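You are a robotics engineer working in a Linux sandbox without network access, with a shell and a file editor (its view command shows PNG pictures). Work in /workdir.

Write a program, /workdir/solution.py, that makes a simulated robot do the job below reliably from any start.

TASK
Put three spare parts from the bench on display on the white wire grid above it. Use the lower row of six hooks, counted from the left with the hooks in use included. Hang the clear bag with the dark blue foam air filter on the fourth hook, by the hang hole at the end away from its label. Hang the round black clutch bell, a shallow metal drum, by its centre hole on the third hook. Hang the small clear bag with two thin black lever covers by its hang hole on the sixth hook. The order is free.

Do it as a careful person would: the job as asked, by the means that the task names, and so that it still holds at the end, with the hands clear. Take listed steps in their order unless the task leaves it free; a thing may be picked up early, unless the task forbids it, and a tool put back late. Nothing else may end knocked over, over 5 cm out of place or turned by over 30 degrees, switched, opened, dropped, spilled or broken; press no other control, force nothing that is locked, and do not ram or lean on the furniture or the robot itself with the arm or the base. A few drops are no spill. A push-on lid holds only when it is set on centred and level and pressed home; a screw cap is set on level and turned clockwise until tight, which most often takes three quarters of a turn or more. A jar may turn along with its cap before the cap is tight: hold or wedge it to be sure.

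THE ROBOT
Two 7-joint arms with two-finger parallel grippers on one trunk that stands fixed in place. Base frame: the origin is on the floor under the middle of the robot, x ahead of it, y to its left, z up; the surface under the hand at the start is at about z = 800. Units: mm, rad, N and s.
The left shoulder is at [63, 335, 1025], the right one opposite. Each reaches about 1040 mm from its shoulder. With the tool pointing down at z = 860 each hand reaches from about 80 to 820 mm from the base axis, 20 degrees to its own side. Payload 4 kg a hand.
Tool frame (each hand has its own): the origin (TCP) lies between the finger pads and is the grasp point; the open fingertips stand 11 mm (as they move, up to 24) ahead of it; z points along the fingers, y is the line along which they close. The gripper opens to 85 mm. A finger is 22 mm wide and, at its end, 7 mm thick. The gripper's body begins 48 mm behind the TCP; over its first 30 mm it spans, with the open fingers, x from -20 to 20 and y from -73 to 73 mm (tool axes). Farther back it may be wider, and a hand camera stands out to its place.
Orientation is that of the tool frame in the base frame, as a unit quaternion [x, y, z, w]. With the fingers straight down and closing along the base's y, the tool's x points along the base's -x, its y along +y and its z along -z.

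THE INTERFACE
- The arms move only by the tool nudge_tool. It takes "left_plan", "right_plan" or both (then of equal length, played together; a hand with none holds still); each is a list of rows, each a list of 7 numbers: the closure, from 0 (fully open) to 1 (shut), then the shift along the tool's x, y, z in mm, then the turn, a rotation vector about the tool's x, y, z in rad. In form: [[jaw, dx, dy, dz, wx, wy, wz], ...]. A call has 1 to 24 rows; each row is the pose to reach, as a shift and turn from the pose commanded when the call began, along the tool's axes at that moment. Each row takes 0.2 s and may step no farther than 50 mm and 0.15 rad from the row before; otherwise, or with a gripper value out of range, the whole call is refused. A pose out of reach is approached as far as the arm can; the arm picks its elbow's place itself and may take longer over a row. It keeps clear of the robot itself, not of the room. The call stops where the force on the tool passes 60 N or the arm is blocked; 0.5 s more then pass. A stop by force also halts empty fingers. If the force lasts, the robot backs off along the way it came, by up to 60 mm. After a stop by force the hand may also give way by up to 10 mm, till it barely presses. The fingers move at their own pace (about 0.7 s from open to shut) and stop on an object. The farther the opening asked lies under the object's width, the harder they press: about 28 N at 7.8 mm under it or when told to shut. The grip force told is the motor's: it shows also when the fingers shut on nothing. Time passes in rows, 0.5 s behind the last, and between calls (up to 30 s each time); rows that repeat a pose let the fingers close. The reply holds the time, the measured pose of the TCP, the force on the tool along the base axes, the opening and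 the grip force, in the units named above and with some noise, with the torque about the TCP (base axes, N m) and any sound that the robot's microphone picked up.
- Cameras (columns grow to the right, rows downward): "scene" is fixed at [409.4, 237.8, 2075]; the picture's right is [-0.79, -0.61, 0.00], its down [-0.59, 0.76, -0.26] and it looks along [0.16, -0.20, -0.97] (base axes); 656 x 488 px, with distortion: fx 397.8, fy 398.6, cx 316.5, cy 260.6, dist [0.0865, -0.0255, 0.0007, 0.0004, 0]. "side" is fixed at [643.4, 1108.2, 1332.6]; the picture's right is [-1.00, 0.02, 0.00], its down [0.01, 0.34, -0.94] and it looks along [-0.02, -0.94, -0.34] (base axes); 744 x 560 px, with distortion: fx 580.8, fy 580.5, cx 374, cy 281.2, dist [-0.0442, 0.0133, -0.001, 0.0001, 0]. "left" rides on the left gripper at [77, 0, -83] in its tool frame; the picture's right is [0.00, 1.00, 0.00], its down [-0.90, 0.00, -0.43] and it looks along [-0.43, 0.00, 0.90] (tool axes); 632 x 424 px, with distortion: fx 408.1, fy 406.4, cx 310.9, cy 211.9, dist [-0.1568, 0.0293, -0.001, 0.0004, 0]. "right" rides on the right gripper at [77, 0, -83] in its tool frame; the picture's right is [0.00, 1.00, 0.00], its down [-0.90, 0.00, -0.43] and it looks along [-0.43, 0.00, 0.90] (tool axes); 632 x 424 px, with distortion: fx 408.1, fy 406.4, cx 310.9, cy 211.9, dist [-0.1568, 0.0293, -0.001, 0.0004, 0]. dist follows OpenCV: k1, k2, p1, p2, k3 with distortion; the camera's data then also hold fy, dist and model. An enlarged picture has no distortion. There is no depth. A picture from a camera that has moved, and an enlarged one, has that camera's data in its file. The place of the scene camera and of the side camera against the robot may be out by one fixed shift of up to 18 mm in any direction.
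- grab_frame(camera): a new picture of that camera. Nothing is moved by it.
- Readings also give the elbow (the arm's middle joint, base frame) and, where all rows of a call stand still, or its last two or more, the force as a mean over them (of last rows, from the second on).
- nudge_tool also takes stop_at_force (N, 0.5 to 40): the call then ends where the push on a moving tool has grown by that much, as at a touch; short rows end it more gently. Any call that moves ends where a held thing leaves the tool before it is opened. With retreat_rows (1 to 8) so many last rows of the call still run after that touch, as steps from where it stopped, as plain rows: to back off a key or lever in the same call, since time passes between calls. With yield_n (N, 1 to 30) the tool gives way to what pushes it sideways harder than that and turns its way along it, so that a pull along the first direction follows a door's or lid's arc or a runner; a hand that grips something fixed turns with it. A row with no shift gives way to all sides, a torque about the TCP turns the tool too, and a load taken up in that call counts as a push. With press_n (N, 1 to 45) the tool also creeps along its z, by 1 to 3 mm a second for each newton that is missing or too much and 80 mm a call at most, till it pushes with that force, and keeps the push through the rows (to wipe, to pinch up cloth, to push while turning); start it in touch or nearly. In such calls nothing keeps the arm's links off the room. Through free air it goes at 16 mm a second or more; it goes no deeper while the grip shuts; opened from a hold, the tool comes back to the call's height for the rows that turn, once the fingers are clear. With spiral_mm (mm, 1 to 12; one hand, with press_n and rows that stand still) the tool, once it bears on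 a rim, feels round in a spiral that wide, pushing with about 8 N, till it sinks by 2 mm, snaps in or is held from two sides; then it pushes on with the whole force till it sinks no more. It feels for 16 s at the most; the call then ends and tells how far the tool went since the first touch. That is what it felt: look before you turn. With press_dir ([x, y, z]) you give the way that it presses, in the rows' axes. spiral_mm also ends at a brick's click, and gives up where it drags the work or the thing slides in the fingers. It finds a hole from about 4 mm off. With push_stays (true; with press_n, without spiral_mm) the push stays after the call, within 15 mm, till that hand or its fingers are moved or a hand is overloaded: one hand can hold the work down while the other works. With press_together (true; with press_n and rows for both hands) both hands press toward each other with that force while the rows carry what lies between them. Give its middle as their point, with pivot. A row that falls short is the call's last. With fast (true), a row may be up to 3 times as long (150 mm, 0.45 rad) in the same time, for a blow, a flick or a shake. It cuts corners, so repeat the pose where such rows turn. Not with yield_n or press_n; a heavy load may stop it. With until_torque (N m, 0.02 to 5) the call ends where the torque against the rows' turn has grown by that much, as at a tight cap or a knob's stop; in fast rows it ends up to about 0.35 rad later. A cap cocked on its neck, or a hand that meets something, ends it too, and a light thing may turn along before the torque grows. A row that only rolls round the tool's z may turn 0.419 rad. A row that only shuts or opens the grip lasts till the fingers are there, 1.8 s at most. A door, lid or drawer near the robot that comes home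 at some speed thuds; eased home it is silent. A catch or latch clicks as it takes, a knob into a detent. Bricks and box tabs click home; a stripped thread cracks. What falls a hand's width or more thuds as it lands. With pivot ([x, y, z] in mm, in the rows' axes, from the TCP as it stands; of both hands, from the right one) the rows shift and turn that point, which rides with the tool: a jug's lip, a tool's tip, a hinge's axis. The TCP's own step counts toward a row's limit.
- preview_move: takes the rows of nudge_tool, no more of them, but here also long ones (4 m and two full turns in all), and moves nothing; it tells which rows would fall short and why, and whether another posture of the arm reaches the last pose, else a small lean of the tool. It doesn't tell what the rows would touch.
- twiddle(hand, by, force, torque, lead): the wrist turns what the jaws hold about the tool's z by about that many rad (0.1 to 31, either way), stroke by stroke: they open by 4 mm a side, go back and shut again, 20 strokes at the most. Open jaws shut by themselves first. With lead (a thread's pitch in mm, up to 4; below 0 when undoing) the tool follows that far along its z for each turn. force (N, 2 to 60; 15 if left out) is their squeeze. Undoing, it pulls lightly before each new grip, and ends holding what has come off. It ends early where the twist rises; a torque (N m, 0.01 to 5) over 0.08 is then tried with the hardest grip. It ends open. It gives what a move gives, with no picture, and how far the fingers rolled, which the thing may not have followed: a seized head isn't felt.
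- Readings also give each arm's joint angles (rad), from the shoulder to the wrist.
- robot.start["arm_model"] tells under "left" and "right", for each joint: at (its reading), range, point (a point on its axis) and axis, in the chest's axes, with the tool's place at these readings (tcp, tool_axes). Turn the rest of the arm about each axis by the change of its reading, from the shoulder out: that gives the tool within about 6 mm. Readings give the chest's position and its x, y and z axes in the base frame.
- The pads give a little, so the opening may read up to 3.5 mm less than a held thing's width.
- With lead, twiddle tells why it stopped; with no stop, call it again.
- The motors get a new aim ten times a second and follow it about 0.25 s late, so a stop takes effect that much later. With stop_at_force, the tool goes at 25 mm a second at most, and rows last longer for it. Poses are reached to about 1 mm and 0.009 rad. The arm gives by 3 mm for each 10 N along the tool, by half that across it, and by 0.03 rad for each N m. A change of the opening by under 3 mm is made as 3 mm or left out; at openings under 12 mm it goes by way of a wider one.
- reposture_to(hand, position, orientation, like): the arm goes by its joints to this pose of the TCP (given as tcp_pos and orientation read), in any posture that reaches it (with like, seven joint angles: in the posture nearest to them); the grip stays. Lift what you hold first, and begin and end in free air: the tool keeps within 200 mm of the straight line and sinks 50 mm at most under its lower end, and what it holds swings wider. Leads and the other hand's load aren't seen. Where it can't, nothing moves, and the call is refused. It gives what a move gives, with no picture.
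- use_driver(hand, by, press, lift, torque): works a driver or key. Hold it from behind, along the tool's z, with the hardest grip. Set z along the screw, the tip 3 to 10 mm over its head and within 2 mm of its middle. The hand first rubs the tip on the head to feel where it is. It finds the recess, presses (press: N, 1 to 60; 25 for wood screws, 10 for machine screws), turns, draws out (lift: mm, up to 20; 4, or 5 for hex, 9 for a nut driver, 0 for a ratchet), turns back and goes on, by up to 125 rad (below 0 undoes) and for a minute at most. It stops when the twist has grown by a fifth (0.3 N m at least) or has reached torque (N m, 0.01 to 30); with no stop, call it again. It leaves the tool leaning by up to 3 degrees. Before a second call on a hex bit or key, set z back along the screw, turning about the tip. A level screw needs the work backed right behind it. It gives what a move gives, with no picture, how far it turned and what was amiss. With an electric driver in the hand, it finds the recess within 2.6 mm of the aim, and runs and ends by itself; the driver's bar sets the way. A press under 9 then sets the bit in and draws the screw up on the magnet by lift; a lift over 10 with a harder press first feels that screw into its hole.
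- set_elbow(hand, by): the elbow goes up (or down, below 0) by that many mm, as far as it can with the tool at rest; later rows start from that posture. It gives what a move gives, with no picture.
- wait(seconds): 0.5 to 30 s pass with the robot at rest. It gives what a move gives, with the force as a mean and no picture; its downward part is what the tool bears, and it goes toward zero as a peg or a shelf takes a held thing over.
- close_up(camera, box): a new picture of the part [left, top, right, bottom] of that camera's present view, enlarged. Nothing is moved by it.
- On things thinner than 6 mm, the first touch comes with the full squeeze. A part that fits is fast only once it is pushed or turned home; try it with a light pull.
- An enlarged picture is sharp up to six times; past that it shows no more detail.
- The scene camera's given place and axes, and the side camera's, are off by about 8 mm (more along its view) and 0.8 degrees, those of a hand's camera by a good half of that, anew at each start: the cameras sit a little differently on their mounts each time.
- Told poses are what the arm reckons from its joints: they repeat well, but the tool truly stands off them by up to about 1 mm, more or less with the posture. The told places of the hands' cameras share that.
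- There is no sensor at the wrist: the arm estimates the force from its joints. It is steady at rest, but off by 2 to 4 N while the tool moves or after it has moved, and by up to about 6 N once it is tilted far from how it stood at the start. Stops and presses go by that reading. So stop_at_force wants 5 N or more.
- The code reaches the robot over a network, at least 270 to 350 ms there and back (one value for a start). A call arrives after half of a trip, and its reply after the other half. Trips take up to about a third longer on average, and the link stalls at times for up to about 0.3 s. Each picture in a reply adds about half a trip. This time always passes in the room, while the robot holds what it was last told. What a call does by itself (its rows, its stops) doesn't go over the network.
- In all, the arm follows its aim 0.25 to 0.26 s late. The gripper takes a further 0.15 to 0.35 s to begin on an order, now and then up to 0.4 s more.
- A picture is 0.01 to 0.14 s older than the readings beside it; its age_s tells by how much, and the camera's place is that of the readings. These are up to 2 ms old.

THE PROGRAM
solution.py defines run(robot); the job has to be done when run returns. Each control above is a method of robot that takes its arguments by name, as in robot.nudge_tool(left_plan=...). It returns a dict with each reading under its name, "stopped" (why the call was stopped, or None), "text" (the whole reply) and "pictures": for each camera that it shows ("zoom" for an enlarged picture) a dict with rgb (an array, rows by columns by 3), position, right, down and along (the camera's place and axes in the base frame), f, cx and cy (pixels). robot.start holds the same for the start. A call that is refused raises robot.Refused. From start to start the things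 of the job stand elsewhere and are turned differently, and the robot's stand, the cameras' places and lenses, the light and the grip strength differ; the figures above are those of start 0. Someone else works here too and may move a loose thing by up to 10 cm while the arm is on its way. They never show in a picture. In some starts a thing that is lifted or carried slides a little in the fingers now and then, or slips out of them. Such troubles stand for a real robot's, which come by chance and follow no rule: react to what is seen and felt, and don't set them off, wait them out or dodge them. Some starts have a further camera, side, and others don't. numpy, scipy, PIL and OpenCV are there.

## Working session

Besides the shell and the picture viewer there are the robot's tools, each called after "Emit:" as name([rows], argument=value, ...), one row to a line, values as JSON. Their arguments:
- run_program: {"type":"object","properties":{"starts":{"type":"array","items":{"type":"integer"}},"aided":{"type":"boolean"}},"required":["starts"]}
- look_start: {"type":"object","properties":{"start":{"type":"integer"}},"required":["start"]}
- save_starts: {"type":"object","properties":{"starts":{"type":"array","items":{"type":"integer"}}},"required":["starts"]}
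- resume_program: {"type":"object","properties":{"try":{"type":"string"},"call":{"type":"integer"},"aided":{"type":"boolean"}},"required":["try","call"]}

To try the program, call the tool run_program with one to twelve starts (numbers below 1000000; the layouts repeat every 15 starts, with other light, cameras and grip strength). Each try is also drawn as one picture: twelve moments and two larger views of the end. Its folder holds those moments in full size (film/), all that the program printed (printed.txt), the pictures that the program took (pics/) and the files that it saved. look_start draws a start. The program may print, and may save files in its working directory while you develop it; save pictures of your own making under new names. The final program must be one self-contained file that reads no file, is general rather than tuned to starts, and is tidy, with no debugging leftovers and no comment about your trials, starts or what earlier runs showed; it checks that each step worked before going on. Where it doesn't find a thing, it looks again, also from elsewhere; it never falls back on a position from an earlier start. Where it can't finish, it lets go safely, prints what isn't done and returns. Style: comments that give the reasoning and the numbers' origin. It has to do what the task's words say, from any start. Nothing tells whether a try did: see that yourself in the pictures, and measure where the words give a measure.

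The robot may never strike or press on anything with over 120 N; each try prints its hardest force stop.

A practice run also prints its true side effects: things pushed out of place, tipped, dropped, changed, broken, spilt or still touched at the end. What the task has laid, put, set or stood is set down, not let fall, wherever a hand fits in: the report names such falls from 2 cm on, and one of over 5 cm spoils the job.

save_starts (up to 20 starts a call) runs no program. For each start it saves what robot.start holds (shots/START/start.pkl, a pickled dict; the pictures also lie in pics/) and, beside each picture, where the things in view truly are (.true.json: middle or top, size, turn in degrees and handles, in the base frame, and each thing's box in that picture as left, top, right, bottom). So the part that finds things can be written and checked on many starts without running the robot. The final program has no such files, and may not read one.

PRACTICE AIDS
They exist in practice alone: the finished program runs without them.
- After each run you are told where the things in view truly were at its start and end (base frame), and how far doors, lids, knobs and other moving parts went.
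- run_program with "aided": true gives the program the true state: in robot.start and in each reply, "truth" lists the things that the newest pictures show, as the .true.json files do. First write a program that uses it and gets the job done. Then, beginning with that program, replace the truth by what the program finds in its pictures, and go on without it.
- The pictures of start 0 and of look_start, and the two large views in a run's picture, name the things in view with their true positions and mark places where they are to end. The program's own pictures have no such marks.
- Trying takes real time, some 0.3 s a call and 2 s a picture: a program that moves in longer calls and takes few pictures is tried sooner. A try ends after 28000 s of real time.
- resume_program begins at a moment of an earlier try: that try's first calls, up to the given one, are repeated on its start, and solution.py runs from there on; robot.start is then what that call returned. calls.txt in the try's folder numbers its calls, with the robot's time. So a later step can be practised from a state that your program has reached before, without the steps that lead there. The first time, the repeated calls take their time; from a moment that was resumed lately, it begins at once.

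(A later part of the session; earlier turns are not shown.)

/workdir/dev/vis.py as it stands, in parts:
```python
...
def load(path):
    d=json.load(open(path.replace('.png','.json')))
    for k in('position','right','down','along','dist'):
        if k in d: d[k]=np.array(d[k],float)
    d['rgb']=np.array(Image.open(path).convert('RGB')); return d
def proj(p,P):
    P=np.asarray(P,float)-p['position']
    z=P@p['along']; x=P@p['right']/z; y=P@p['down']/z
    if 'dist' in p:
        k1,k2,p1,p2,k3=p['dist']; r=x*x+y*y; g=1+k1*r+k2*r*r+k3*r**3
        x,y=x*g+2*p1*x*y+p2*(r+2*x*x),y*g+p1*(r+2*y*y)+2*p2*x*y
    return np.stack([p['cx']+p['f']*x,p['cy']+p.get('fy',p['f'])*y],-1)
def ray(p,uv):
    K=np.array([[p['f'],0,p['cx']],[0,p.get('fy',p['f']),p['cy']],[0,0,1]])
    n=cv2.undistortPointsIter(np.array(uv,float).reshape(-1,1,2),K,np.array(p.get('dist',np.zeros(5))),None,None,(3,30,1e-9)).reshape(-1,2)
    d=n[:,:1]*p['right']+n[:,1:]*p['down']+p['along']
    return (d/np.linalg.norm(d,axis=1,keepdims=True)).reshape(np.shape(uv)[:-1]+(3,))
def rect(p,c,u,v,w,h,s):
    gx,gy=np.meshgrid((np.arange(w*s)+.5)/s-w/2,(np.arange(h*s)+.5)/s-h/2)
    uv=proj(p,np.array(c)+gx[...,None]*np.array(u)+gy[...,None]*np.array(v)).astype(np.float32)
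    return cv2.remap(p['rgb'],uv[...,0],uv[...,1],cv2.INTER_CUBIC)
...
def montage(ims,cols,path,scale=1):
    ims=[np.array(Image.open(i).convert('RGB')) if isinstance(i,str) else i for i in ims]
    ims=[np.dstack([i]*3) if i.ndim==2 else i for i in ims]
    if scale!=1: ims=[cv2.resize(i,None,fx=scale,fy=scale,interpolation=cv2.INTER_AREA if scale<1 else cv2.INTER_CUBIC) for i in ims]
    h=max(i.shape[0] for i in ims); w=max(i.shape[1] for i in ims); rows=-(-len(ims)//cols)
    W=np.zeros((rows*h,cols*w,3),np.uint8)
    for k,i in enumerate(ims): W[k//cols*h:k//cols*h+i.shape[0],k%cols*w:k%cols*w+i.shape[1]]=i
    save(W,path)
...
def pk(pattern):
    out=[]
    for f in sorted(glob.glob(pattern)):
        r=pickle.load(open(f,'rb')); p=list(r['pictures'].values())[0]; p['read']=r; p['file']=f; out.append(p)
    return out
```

View /tmp/a.png

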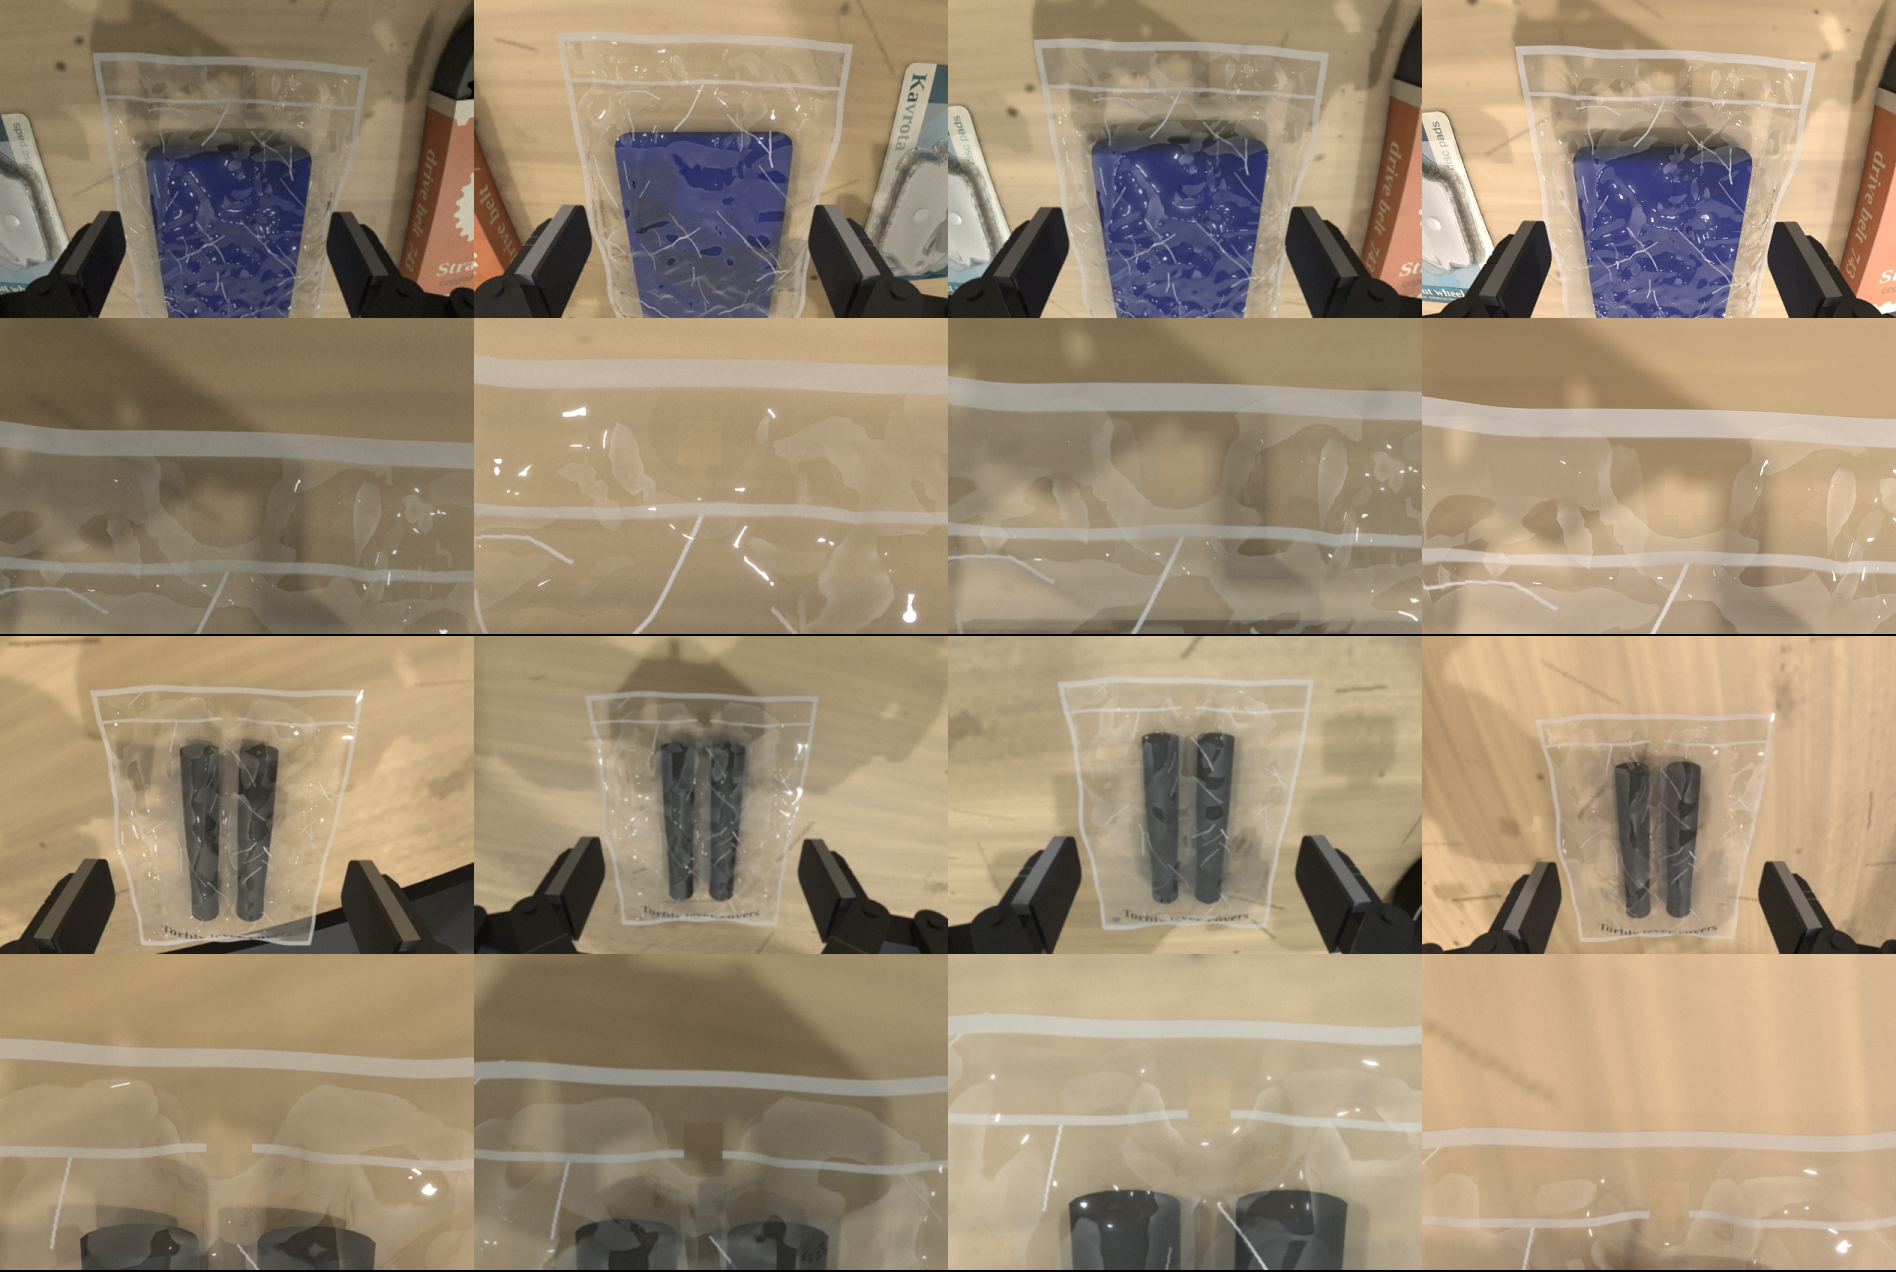

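View /tmp/b.png

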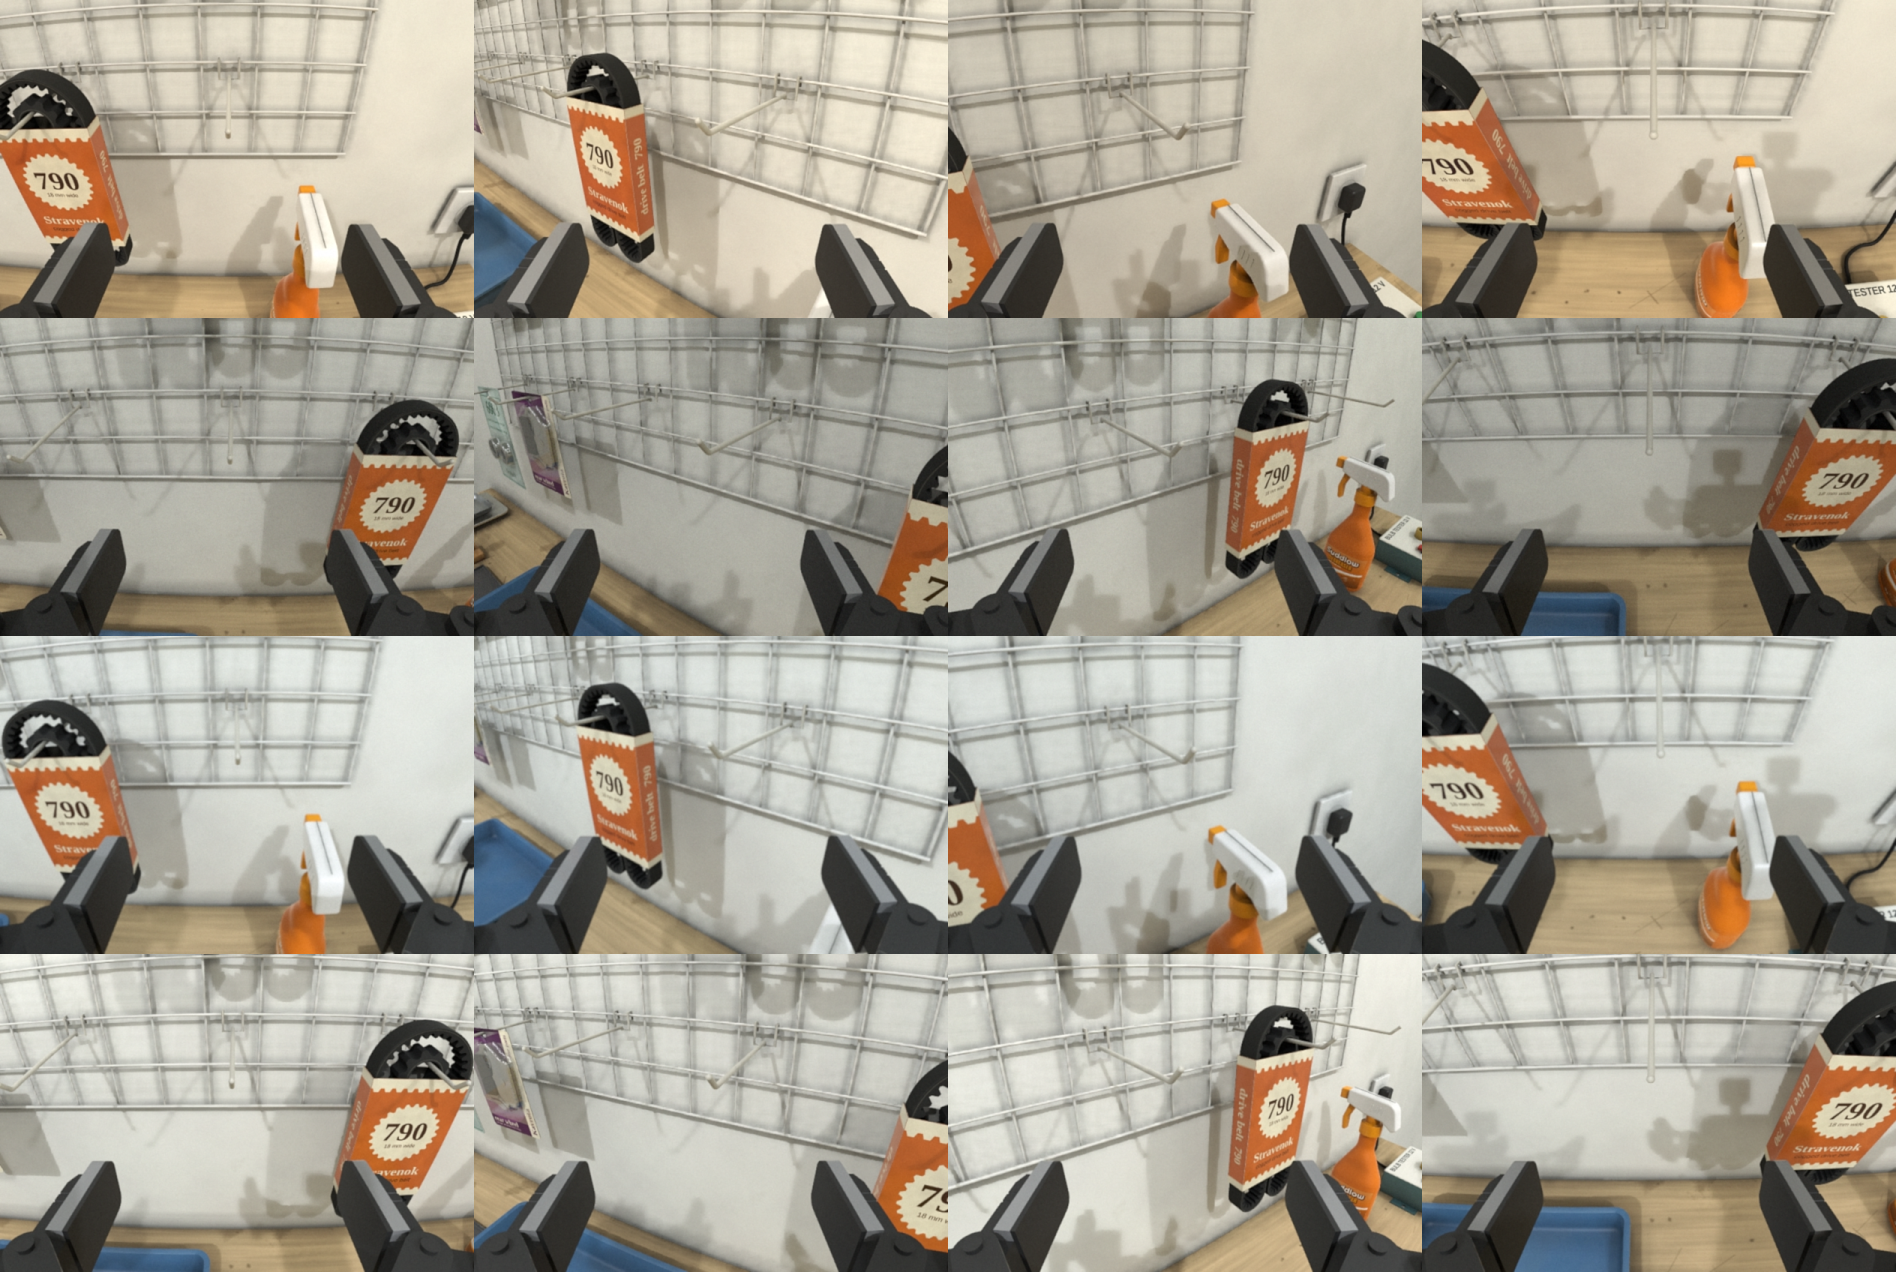

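```bash
cd /workdir/dev; cat > ba.py <<'EOF'
from vis import *
from scipy.spatial.transform import Rotation as Rot
from scipy.optimize import least_squares
def axes(p): return np.column_stack([p['right'],p['down'],p['along']])
def corrected(p,c):
    A=axes(p); q=dict(p); q['position']=p['position']+A@c[:3]; B=A@Rot.from_rotvec(c[3:]).as_matrix()
    q['right'],q['down'],q['along']=B.T; return q
def feats(p):
    # rectify on the table plane
    ctr=p['position']+p['along']*(800-p['position'][2])/p['along'][2]
    s=1.3; w=h=600
    im=rect(p,ctr,[0,-1,0],[-1,0,0],w,h,1) if 0 else None
    g=cv2.cvtColor(p['rgb'],cv2.COLOR_RGB2GRAY)
    m=np.full(g.shape,255,np.uint8); m[260:,:200]=0; m[260:,420:]=0
    k,d=cv2.SIFT_create(contrastThreshold=.015).detectAndCompute(g,m)
    return np.array([a.pt for a in k]),d
def norm(p,uv):
    d=ray(p,uv)@axes(p); return d
def calib(ps,free=False,verbose=False):
    F=[feats(p) for p in ps]; M=[]
    for i in range(len(ps)):
        for j in range(i+1,len(ps)):
            ms=cv2.BFMatcher().knnMatch(F[i][1],F[j][1],k=2)
            ms=[a for a,b in ms if a.distance<.75*b.distance]
            if len(ms)<5: continue
            a=F[i][0][[m.queryIdx for m in ms]]; b=F[j][0][[m.trainIdx for m in ms]]
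            ra,rb=ray(ps[i],a),ray(ps[j],b)
            A=ps[i]['position']+ra*((805-ps[i]['position'][2])/ra[:,2:]); B=ps[j]['position']+rb*((805-ps[j]['position'][2])/rb[:,2:])
            ok=np.linalg.norm(A-B,axis=1)<30
            M.append((i,j,norm(ps[i],a[ok]),norm(ps[j],b[ok])))
    n=len(ps)
    def res(x,pts=False):
        Q=[corrected(p,x[:6]+(x[6+6*k:12+6*k] if free else 0)) for k,p in enumerate(ps)]; out=[]; Z=[]
        for i,j,a,b in M:
            a=a@axes(Q[i]).T; b=b@axes(Q[j]).T; t=Q[j]['position']-Q[i]['position']; c=np.cross(a,b); cn=np.linalg.norm(c,axis=1)
            out.append(c@t/cn)
            s=(np.cross(t,b)*c).sum(1)/cn**2; Z.append(Q[i]['position'][2]+s*a[:,2])
        if pts: return np.concatenate(out),np.concatenate(Z)
        out=np.concatenate(out)/.3; out=np.sign(out)*np.sqrt(np.log1p(out**2))
        pr=[x[:6]/np.array([5,5,5,.01,.01,.01])]
        if free: pr.append(x[6:]/np.tile([.3,.3,.3,.001,.001,.001],n))
        return np.concatenate([out]+pr)
    x=np.zeros(6+(6*n if free else 0))
    def r0(x6): return res(np.r_[x6,x[6:]],True)[0]
    x[:6]=least_squares(r0,x[:6],loss='soft_l1',f_scale=.5,x_scale=[1,1,1,.003,.003,.003]).x
    x=least_squares(res,x,x_scale=np.tile([1,1,1,.003,.003,.003],len(x)//6)).x
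    e,z=res(x,True)
    ok=abs(e)<.5; hist,ed=np.histogram(z[ok],np.arange(790,830,.5))
    if verbose: print(len(e),'med',np.median(abs(e)).round(2),'c',x[:3].round(2),np.degrees(x[3:6]).round(2),'z',ed[hist.argmax()]+.25, ('free',x[6:].reshape(-1,6)[:,:3].std().round(2),np.degrees(x[6:].reshape(-1,6)[:,3:].std()).round(3)) if free else '')
    return x[:6]
if __name__=='__main__':
    C={}
    for s in (0,3,6,8):
        for h in('left','right'):
            ps=pk(f'../runs/006_start{s}/x*_cal_{h}.pkl'); print(s,h,ps[0]['f'],ps[0]['cx'],ps[0]['cy'],ps[0]['dist'])
            calib(ps,False,True); C[s,h]=calib(ps,True,True)
    pickle.dump(C,open('cal006.pkl','wb'))
EOF
time python3 ba.py
```

```text
0 left 408.1 310.9 211.9 [-0.1568  0.0293 -0.001   0.0004  0.    ]
1245 med 0.26 c [ 2.99  1.89 -3.48] [0.77 0.25 0.49] z 822.75 
1245 med 0.22 c [2.44 1.66 3.16] [0.72 0.34 0.18] z 822.25 ('free', np.float64(0.29), np.float64(0.015))
0 right 408.1 310.9 211.9 [-0.1568  0.0293 -0.001   0.0004  0.    ]
13159 med 0.13 c [ 3.2  -0.55 13.91] [ 0.31 -0.06  1.24] z 805.25 
13159 med 0.07 c [ 1.35 -0.72 29.74] [ 0.2   0.25 -0.15] z 806.75 ('free', np.float64(0.76), np.float64(0.019))
3 left 408.1 310.9 211.9 [-0.1568  0.0293 -0.001   0.0004  0.    ]
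1338 med 0.22 c [3.67 4.18 4.1 ] [-0.1  -0.11  0.14] z 801.75 
1338 med 0.21 c [3.25 4.05 9.11] [-0.12 -0.05  0.12] z 802.25 ('free', np.float64(0.25), np.float64(0.014))
3 right 408.1 310.9 211.9 [-0.1568  0.0293 -0.001   0.0004  0.    ]
6959 med 0.16 c [  0.18   3.29 -18.75] [ 0.12  0.64 -1.17] z 805.75 
6959 med 0.11 c [1.17 3.66 2.73] [ 0.16  0.42 -0.35] z 806.75 ('free', np.float64(0.81), np.float64(0.025))
6 left 408.1 310.9 211.9 [-0.1568  0.0293 -0.001   0.0004  0.    ]
1461 med 0.28 c [3.38 2.96 6.77] [ 0.11 -0.36  1.33] z 800.25 
1461 med 0.18 c [2.37 4.03 9.76] [ 0.25 -0.14  0.2 ] z 801.25 ('free', np.float64(0.24), np.float64(0.023))
6 right 408.1 310.9 211.9 [-0.1568  0.0293 -0.001   0.0004  0.    ]
5048 med 0.13 c [-3.    5.47  3.35] [-0.09  0.01 -0.02] z 805.75 
5048 med 0.11 c [-2.4   5.54 15.6 ] [-0.1  -0.1   0.27] z 806.75 ('free', np.float64(0.48), np.float64(0.021))
8 left 408.1 310.9 211.9 [-0.1568  0.0293 -0.001   0.0004  0.    ]
1333 med 0.17 c [-1.29 -2.51  6.57] [-0.15 -0.23 -0.38] z 822.25 
1333 med 0.14 c [-1.07 -1.81  9.32] [-0.06 -0.26 -0.27] z 823.25 ('free', np.float64(0.18), np.float64(0.019))
8 right 408.1 310.9 211.9 [-0.1568  0.0293 -0.001   0.0004  0.    ]
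12487 med 0.12 c [-4.37 -6.   -7.9 ] [-0.11  0.77 -0.39] z 805.75 
12487 med 0.08 c [-3.1  -5.66 17.36] [-0.16  0.59  0.01] z 805.75 ('free', np.float64(0.9), np.float64(0.024))
real	0m16.397s
user	0m29.479s
sys	0m0.467s
```

```bash
cd /workdir/dev; python3 -c "
from vis import *
out=[]
for f in ('../runs/006_start6/x*_lever_near.pkl','../runs/006_start8/x*_filter_near.pkl'):
    p=pk(f)[0]; im=(255*(p['rgb']/255.)**.55).astype(np.uint8)
    S=3; im=cv2.resize(im,None,fx=S,fy=S,interpolation=cv2.INTER_CUBIC)
    q=dict(p); q.update(position=np.array([77,0,-83.]),right=np.array([0,1.,0]),down=np.array([-.9037,0,-.4282]),along=np.array([-.4282,0,.9037]))
    for sg in(1,-1):
        for a,b in [((11,42.5,11),(-11,42.5,11)),((11,42.5,11),(11,42.5,-26)),((11,49.5,11),(11,49.5,-26)),((11,49.5,11),(11,42.5,11)),((-11,42.5,11),(-11,42.5,-26))]:
            uv=proj(q,np.linspace(a,b,12)*[1,sg,1])
            for u in uv: cv2.circle(im,tuple(int(v) for v in (u+.5)*S),1,(255,0,0),-1)
    out.append(im[240*S:])
montage(out,1,'/tmp/a.png')
"
```

```text
(no output)
```

View /tmp/a.png

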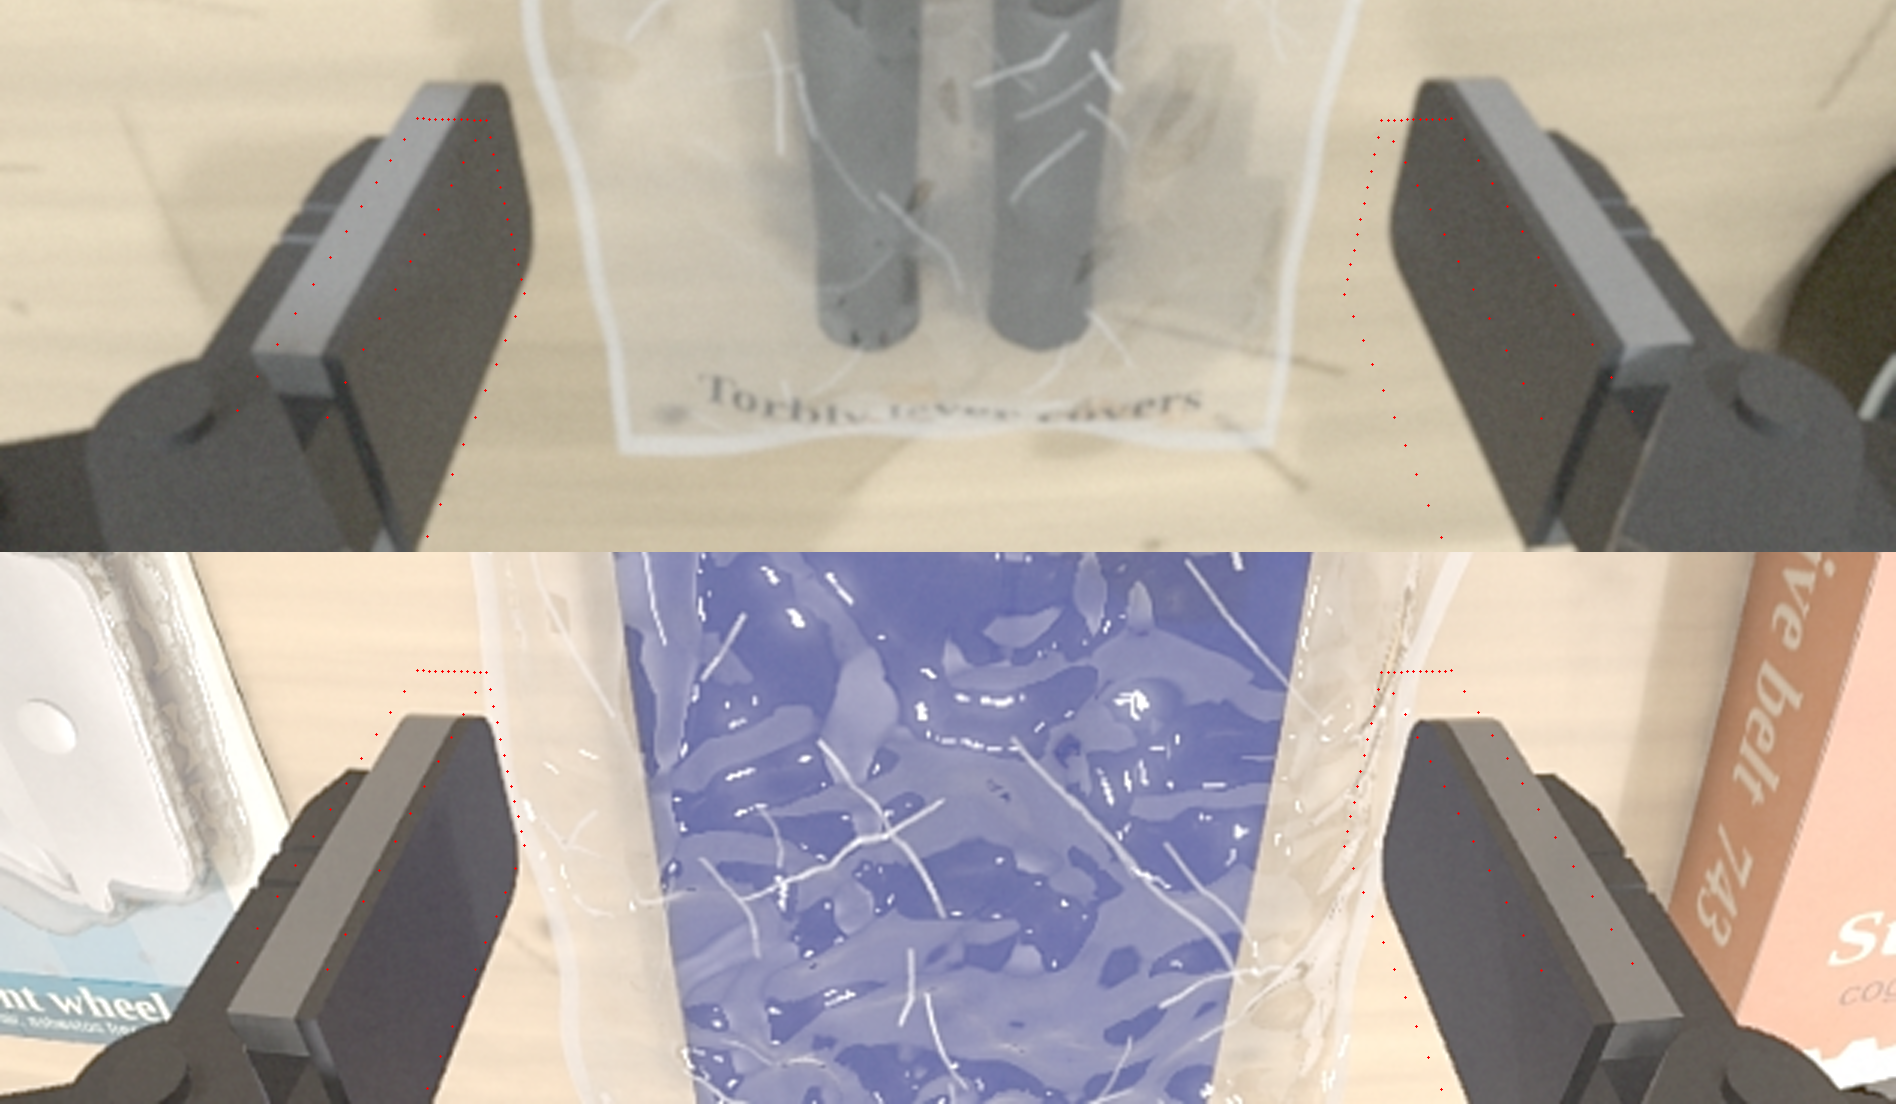

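```bash
cd /workdir/dev; python3 - <<'EOF'
import re
s=open('ba.py').read()
s=s.replace("""            out.append(c@t/cn)
            s=(np.cross(t,b)*c).sum(1)/cn**2; Z.append(Q[i]['position'][2]+s*a[:,2])""","""            s=(np.cross(t,b)*c).sum(1)/cn**2; s2=(np.cross(t,a)*c).sum(1)/cn**2; Z.append(Q[i]['position'][2]+s*a[:,2])
            out.append(c@t/cn/np.hypot(s,s2)*408*wt)""").replace("for i,j,a,b in M:","for i,j,a,b,wt in M:")
s=s.replace("M.append((i,j,norm(ps[i],a[ok]),norm(ps[j],b[ok])))","ok=np.flatnonzero(ok); ok=ok[np.linspace(0,len(ok)-1,min(len(ok),150)).astype(int)]\n            if len(ok)>5: M.append((i,j,norm(ps[i],a[ok]),norm(ps[j],b[ok]),1.))")
s=s.replace("ps=pk(f'../runs/006_start{s}/x*_cal_{h}.pkl'); print(s,h,ps[0]['f'],ps[0]['cx'],ps[0]['cy'],ps[0]['dist'])","ps=pk(f'../runs/006_start{s}/x*_cal_{h}.pkl')+[load(f'../runs/006_start{s}/pics/000_{h}.png')]+[p for n in (('filter_top','filter_near','bell') if h=='left' else ('lever_top','lever_near')) for p in pk(f'../runs/006_start{s}/x*_{n}.pkl')]; print(s,h)")
open('ba.py','w').write(s)
EOF
time python3 ba.py
```

```text
0 left
1896 med 0.23 c [ 2.42  1.34 -6.44] [ 0.68  0.36 -0.13] z 822.25 
1896 med 0.18 c [ 2.13  1.42 -4.56] [ 0.73  0.4  -0.21] z 821.25 ('free', np.float64(0.14), np.float64(0.021))
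0 right
2126 med 0.19 c [ 1.79 -1.3  10.2 ] [ 0.19  0.22 -0.24] z 804.75 
2126 med 0.09 c [ 1.63 -1.13 10.01] [ 0.19  0.25 -0.12] z 805.75 ('free', np.float64(0.15), np.float64(0.021))
3 left
2177 med 0.21 c [3.42 3.58 4.74] [-0.18 -0.07  0.06] z 801.25 
2177 med 0.18 c [3.45 3.84 4.02] [-0.14 -0.09  0.14] z 801.25 ('free', np.float64(0.1), np.float64(0.018))
3 right
1799 med 0.14 c [  0.63   3.44 -18.63] [ 0.15  0.55 -0.72] z 806.25 
1799 med 0.11 c [  1.15   3.47 -18.14] [ 0.18  0.47 -0.53] z 805.25 ('free', np.float64(0.08), np.float64(0.013))
6 left
1806 med 0.27 c [2.03 3.53 4.73] [ 0.2  -0.08  0.09] z 800.25 
1806 med 0.17 c [2.38 3.74 5.06] [ 0.26 -0.14  0.13] z 799.25 ('free', np.float64(0.13), np.float64(0.015))
6 right
1880 med 0.15 c [-3.11  5.33  2.2 ] [-0.11  0.03  0.03] z 805.75 
1880 med 0.11 c [-2.56  5.48  2.23] [-0.08 -0.06  0.14] z 805.25 ('free', np.float64(0.1), np.float64(0.018))
8 left
1960 med 0.16 c [-1.25 -2.07  5.16] [-0.07 -0.24 -0.27] z 822.75 
1960 med 0.14 c [-1.   -2.01  3.87] [-0.09 -0.28 -0.22] z 823.25 ('free', np.float64(0.07), np.float64(0.014))
8 right
2725 med 0.11 c [-3.91 -6.05 -7.36] [-0.11  0.69 -0.01] z 805.75 
2725 med 0.08 c [-3.57 -6.46 -7.15] [-0.16  0.64 -0.12] z 805.75 ('free', np.float64(0.11), np.float64(0.016))
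real	0m33.406s
user	1m1.279s
sys	0m0.802s
```

```bash
cd /workdir/dev; cat > fing.py <<'EOF'
from vis import *
from ba import corrected, axes
from scipy.spatial.transform import Rotation as Rot
from scipy.optimize import least_squares
from scipy.ndimage import map_coordinates, gaussian_filter1d
def toolview(p):
    q=dict(p); q.update(position=np.array([76.6,0,-83.1]),right=np.array([0,1.,0]),down=np.array([-.9037,0,-.4282]),along=np.array([-.4282,0,.9037])); return q
def model(w,m):
    zt,xb,zc,yd,tb,ta=m
    P=[];N=[];K=[]
    for sg in(1,-1):
        y=w/2
        for k,(a,b,n,num) in enumerate([((-6,y,zt),(7,y,zt),(0,-1,0),10),((xb,y+tb,-24),(xb,y,4),(0,-1,0),24),((10,y+2,zc),(10,y+6,zc),(1,0,0),6),((11,y+yd,2),(11,y+yd,7),(0,1,0),5)]):
            pts=np.linspace(a,b,num)*[1,sg,1]; t=(np.array(b)-a)*[1,sg,1]; t=t/np.linalg.norm(t)
            P.append(pts); N.append(np.tile(np.r_[t,np.array(n)*[1,sg,1]],(num,1))); K+=[k+4*(sg<0)]*num
    N=np.vstack(N)
    return np.vstack(P),N[:,:3],N[:,3:],np.array(K)
def normals(q,P,T,O):
    uv=proj(q,P); t=proj(q,P+T*.1)-uv; t/=np.linalg.norm(t,axis=1,keepdims=True); n=t[:,::-1]*[1,-1]
    n*=np.sign(((proj(q,P+O*.1)-uv)*n).sum(1))[:,None]
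    return uv,t,n
def search(g,uv,t,n,r):
    s=np.arange(-r-3,r+3.01,.25); a=np.arange(-1.5,2,1)
    pts=uv[:,None,None]+s[None,:,None,None]*n[:,None,None]+a[None,None,:,None]*t[:,None,None]
    prof=map_coordinates(g,[pts[...,1],pts[...,0]],order=1,mode='nearest').mean(2)
    d=gaussian_filter1d(prof,3,axis=1,order=1)[:,11:-11]; s=s[11:-11]
    k=d[:,1:-1].argmax(1)+1; i=np.arange(len(k)); a,b,c=d[i,k-1],d[i,k],d[i,k+1]
    return s[k]+.25*np.clip(.5*(a-c)/np.minimum(a-2*b+c,-1e-9),-1,1),b
def fit(p,w,m,c0=None):
    q0=toolview(p); g=p['rgb'].astype(np.float32).mean(2); P,T,O,K=model(w,m)
    if c0 is None:
        lg=cv2.GaussianBlur(np.log(g+15),(0,0),1.5); best=[]
        for dz in range(-21,22,3):
            for dx in np.arange(-10,10.1,.75):
                for dy in np.arange(-10,10.1,.75):
                    q=dict(q0,position=q0['position']+axes(q0)@[dx,dy,dz]); uv,t,n=normals(q,P,T,O)
                    f=lambda u: map_coordinates(lg,u.T[::-1],order=1,mode='nearest')
                    best.append((np.clip(f(uv+3*n)-f(uv-3*n),-.5,.6).mean(),dx,dy,dz))
        c=np.r_[max(best)[1:],0,0,0]
    else: c=c0.copy()
    for r in(6,3,2):
        uv,t,n=normals(corrected(q0,c),P,T,O); s,st=search(g,uv,t,n,r); tgt=uv+s[:,None]*n
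        def res(c): return np.r_[((proj(corrected(q0,c),P)-tgt)*n).sum(1)/.2,c/[8,8,12,.01,.01,.01]]
        c=least_squares(res,c,loss='cauchy',x_scale=[1,1,1,.01,.01,.01]).x
    return c,tgt,n
if __name__=='__main__':
    C=pickle.load(open('cal006.pkl','rb')); m=np.array([11,-11,11,7.5,0,0.]); obs=[]
    for (s,h),c in C.items():
        for p in pk(f'../runs/006_start{s}/x*_wall_{h}.pkl')[:1]+[load(f'../runs/006_start{s}/pics/000_{h}.png')]:
            w=pk(f'../runs/006_start{s}/x*_wall_{h}.pkl')[0]['read'][h+'_width']
            cf,tgt,n=fit(p,85,m,c); obs.append((p,c,tgt,n,s,h,w))
    def res(m): return np.concatenate([((proj(corrected(toolview(p),c),model(85,m)[0])-tgt)*n).sum(1) for p,c,tgt,n,*_ in obs]+[m[5:]])
    m=least_squares(res,m,loss='soft_l1').x; print(m.round(2)); K=model(85,m)[3]
    for o,e in zip(obs,res(m)[:-1].reshape(len(obs),-1)):
        p,c,tgt,n,s,h,w=o; cf=fit(p,85,m,c)[0]
        print(s,h,w,np.round([np.median(e[K==k]) for k in range(8)],1),(cf-c)[:3].round(2),np.degrees((cf-c)[3:]).round(2))
EOF
time python3 fing.py
```

```text
[ 10.73 -10.53  10.96   7.41  -0.15   0.  ]
0 left 85.0 [-1.6 -0.4 -4.1  2.  -1.8 -1.   0.7  2.4] [ 1.12  0.6  -0.85] [ 0.44 -0.22  0.67]
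0 left 85.0 [-1.7 -0.7  0.3  2.1 -1.7 -0.8  0.6 -1.6] [ 0.03  0.36 -0.3 ] [0.49 0.03 0.09]
0 right 85.0 [ 0.4  0.  -1.4  0.9 -0.9 -0.9 -1.7 -2.5] [-1.16 -0.58 -0.06] [-0.28  0.38 -0.28]
0 right 85.0 [ 0.3 -0.1 -1.  -2.7 -0.8 -0.8  0.   1.8] [ 0.29 -0.22 -0.22] [-0.03 -0.2   0.  ]
3 left 85.2 [ 0.6  0.6 -2.7  0.6 -0.2 -0.4  1.8  1.3] [-0.28  0.64 -0.1 ] [0.4  0.07 0.  ]
3 left 85.2 [ 0.6  0.6 -3.   0.4 -0.1 -0.3  1.7 -2.9] [-0.08  0.63 -0.04] [ 0.37 -0.01  0.03]
3 right 85.2 [ 6.7  4.   5.4 -4.  14.2  4.9 10.8 -6.1] [-3.37  3.49  6.06] [ 1.91  1.31 -0.72]
3 right 85.2 [ 7.2  4.3  6.2 -4.3  7.8  4.7  5.6 -4.9] [ 1.33 -1.36  2.98] [ 0.04 -0.03 -0.28]
6 left 85.2 [-1.2  0.1 -2.5 -2.6 -2.5 -1.7  0.8 -1.3] [-0.67  0.03  0.01] [ 0.39  0.18 -0.05]
6 left 85.2 [-1.3  0.1  0.1  1.4 -2.3 -1.6  0.7 -1.8] [-0.34 -0.09  0.08] [0.32 0.09 0.06]
6 right 85.2 [ 0.4  0.6 -0.8  0.2  0.3  0.2  1.4 -3.2] [0.15 0.21 0.29] [ 0.07 -0.06  0.09]
6 right 85.2 [ 0.6  0.6 -3.1  0.3  0.3  0.2  1.5  0.7] [-0.1   0.49  0.24] [0.27 0.03 0.01]
8 left 85.1 [ 1.   0.6  0.9 -4.1  0.4 -0.3 -2.2 -0.5] [-0.18  0.56  0.22] [0.4  0.04 0.04]
8 left 85.1 [ 1.1  0.6 -0.   0.4  0.4 -0.1  1.8  1.1] [-0.37  0.95  0.11] [ 0.6   0.12 -0.03]
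8 right 85.1 [-0.1  0.3  1.2  0.9 -0.1  0.1 -2.1 -3.2] [-0.14  0.84 -0.23] [0.36 0.06 0.02]
8 right 85.1 [ 0.1  0.4 -2.9  0.8 -0.1 -0.   1.5  1.2] [-0.36  0.64 -0.13] [0.29 0.14 0.  ]
real	0m1.232s
user	0m1.332s
sys	0m0.068s
```

```bash
cd /workdir/dev; cat > /tmp/t.py <<'EOF'
import sys; sys.path.insert(0,'/workdir/dev')
from fing import *
C=pickle.load(open('cal006.pkl','rb')); m=np.array([10.73,-10.53,10.96,7.41,-0.15,0]); out=[]
for s,h in((6,'right'),(8,'left')):
    p=pk(f'../runs/006_start{s}/x*_wall_{h}.pkl')[0]; c,tgt,n=fit(p,85,m,C[s,h]); S=5
    im=cv2.resize((255*(p['rgb']/255.)**.55).astype(np.uint8),None,fx=S,fy=S,interpolation=cv2.INTER_CUBIC)
    for u in tgt: cv2.circle(im,tuple(int(v) for v in (u+.5)*S),2,(255,0,0),-1)
    for u in proj(corrected(toolview(p),C[s,h]),model(85,m)[0]): cv2.circle(im,tuple(int(v) for v in (u+.5)*S),1,(0,255,0),-1)
    out+=[im[250*S:,20*S:200*S][:700],im[250*S:,440*S:620*S][:700]]
montage(out,2,'/tmp/a.png',.8)
EOF
python3 /tmp/t.py
```

```text
(no output)
```

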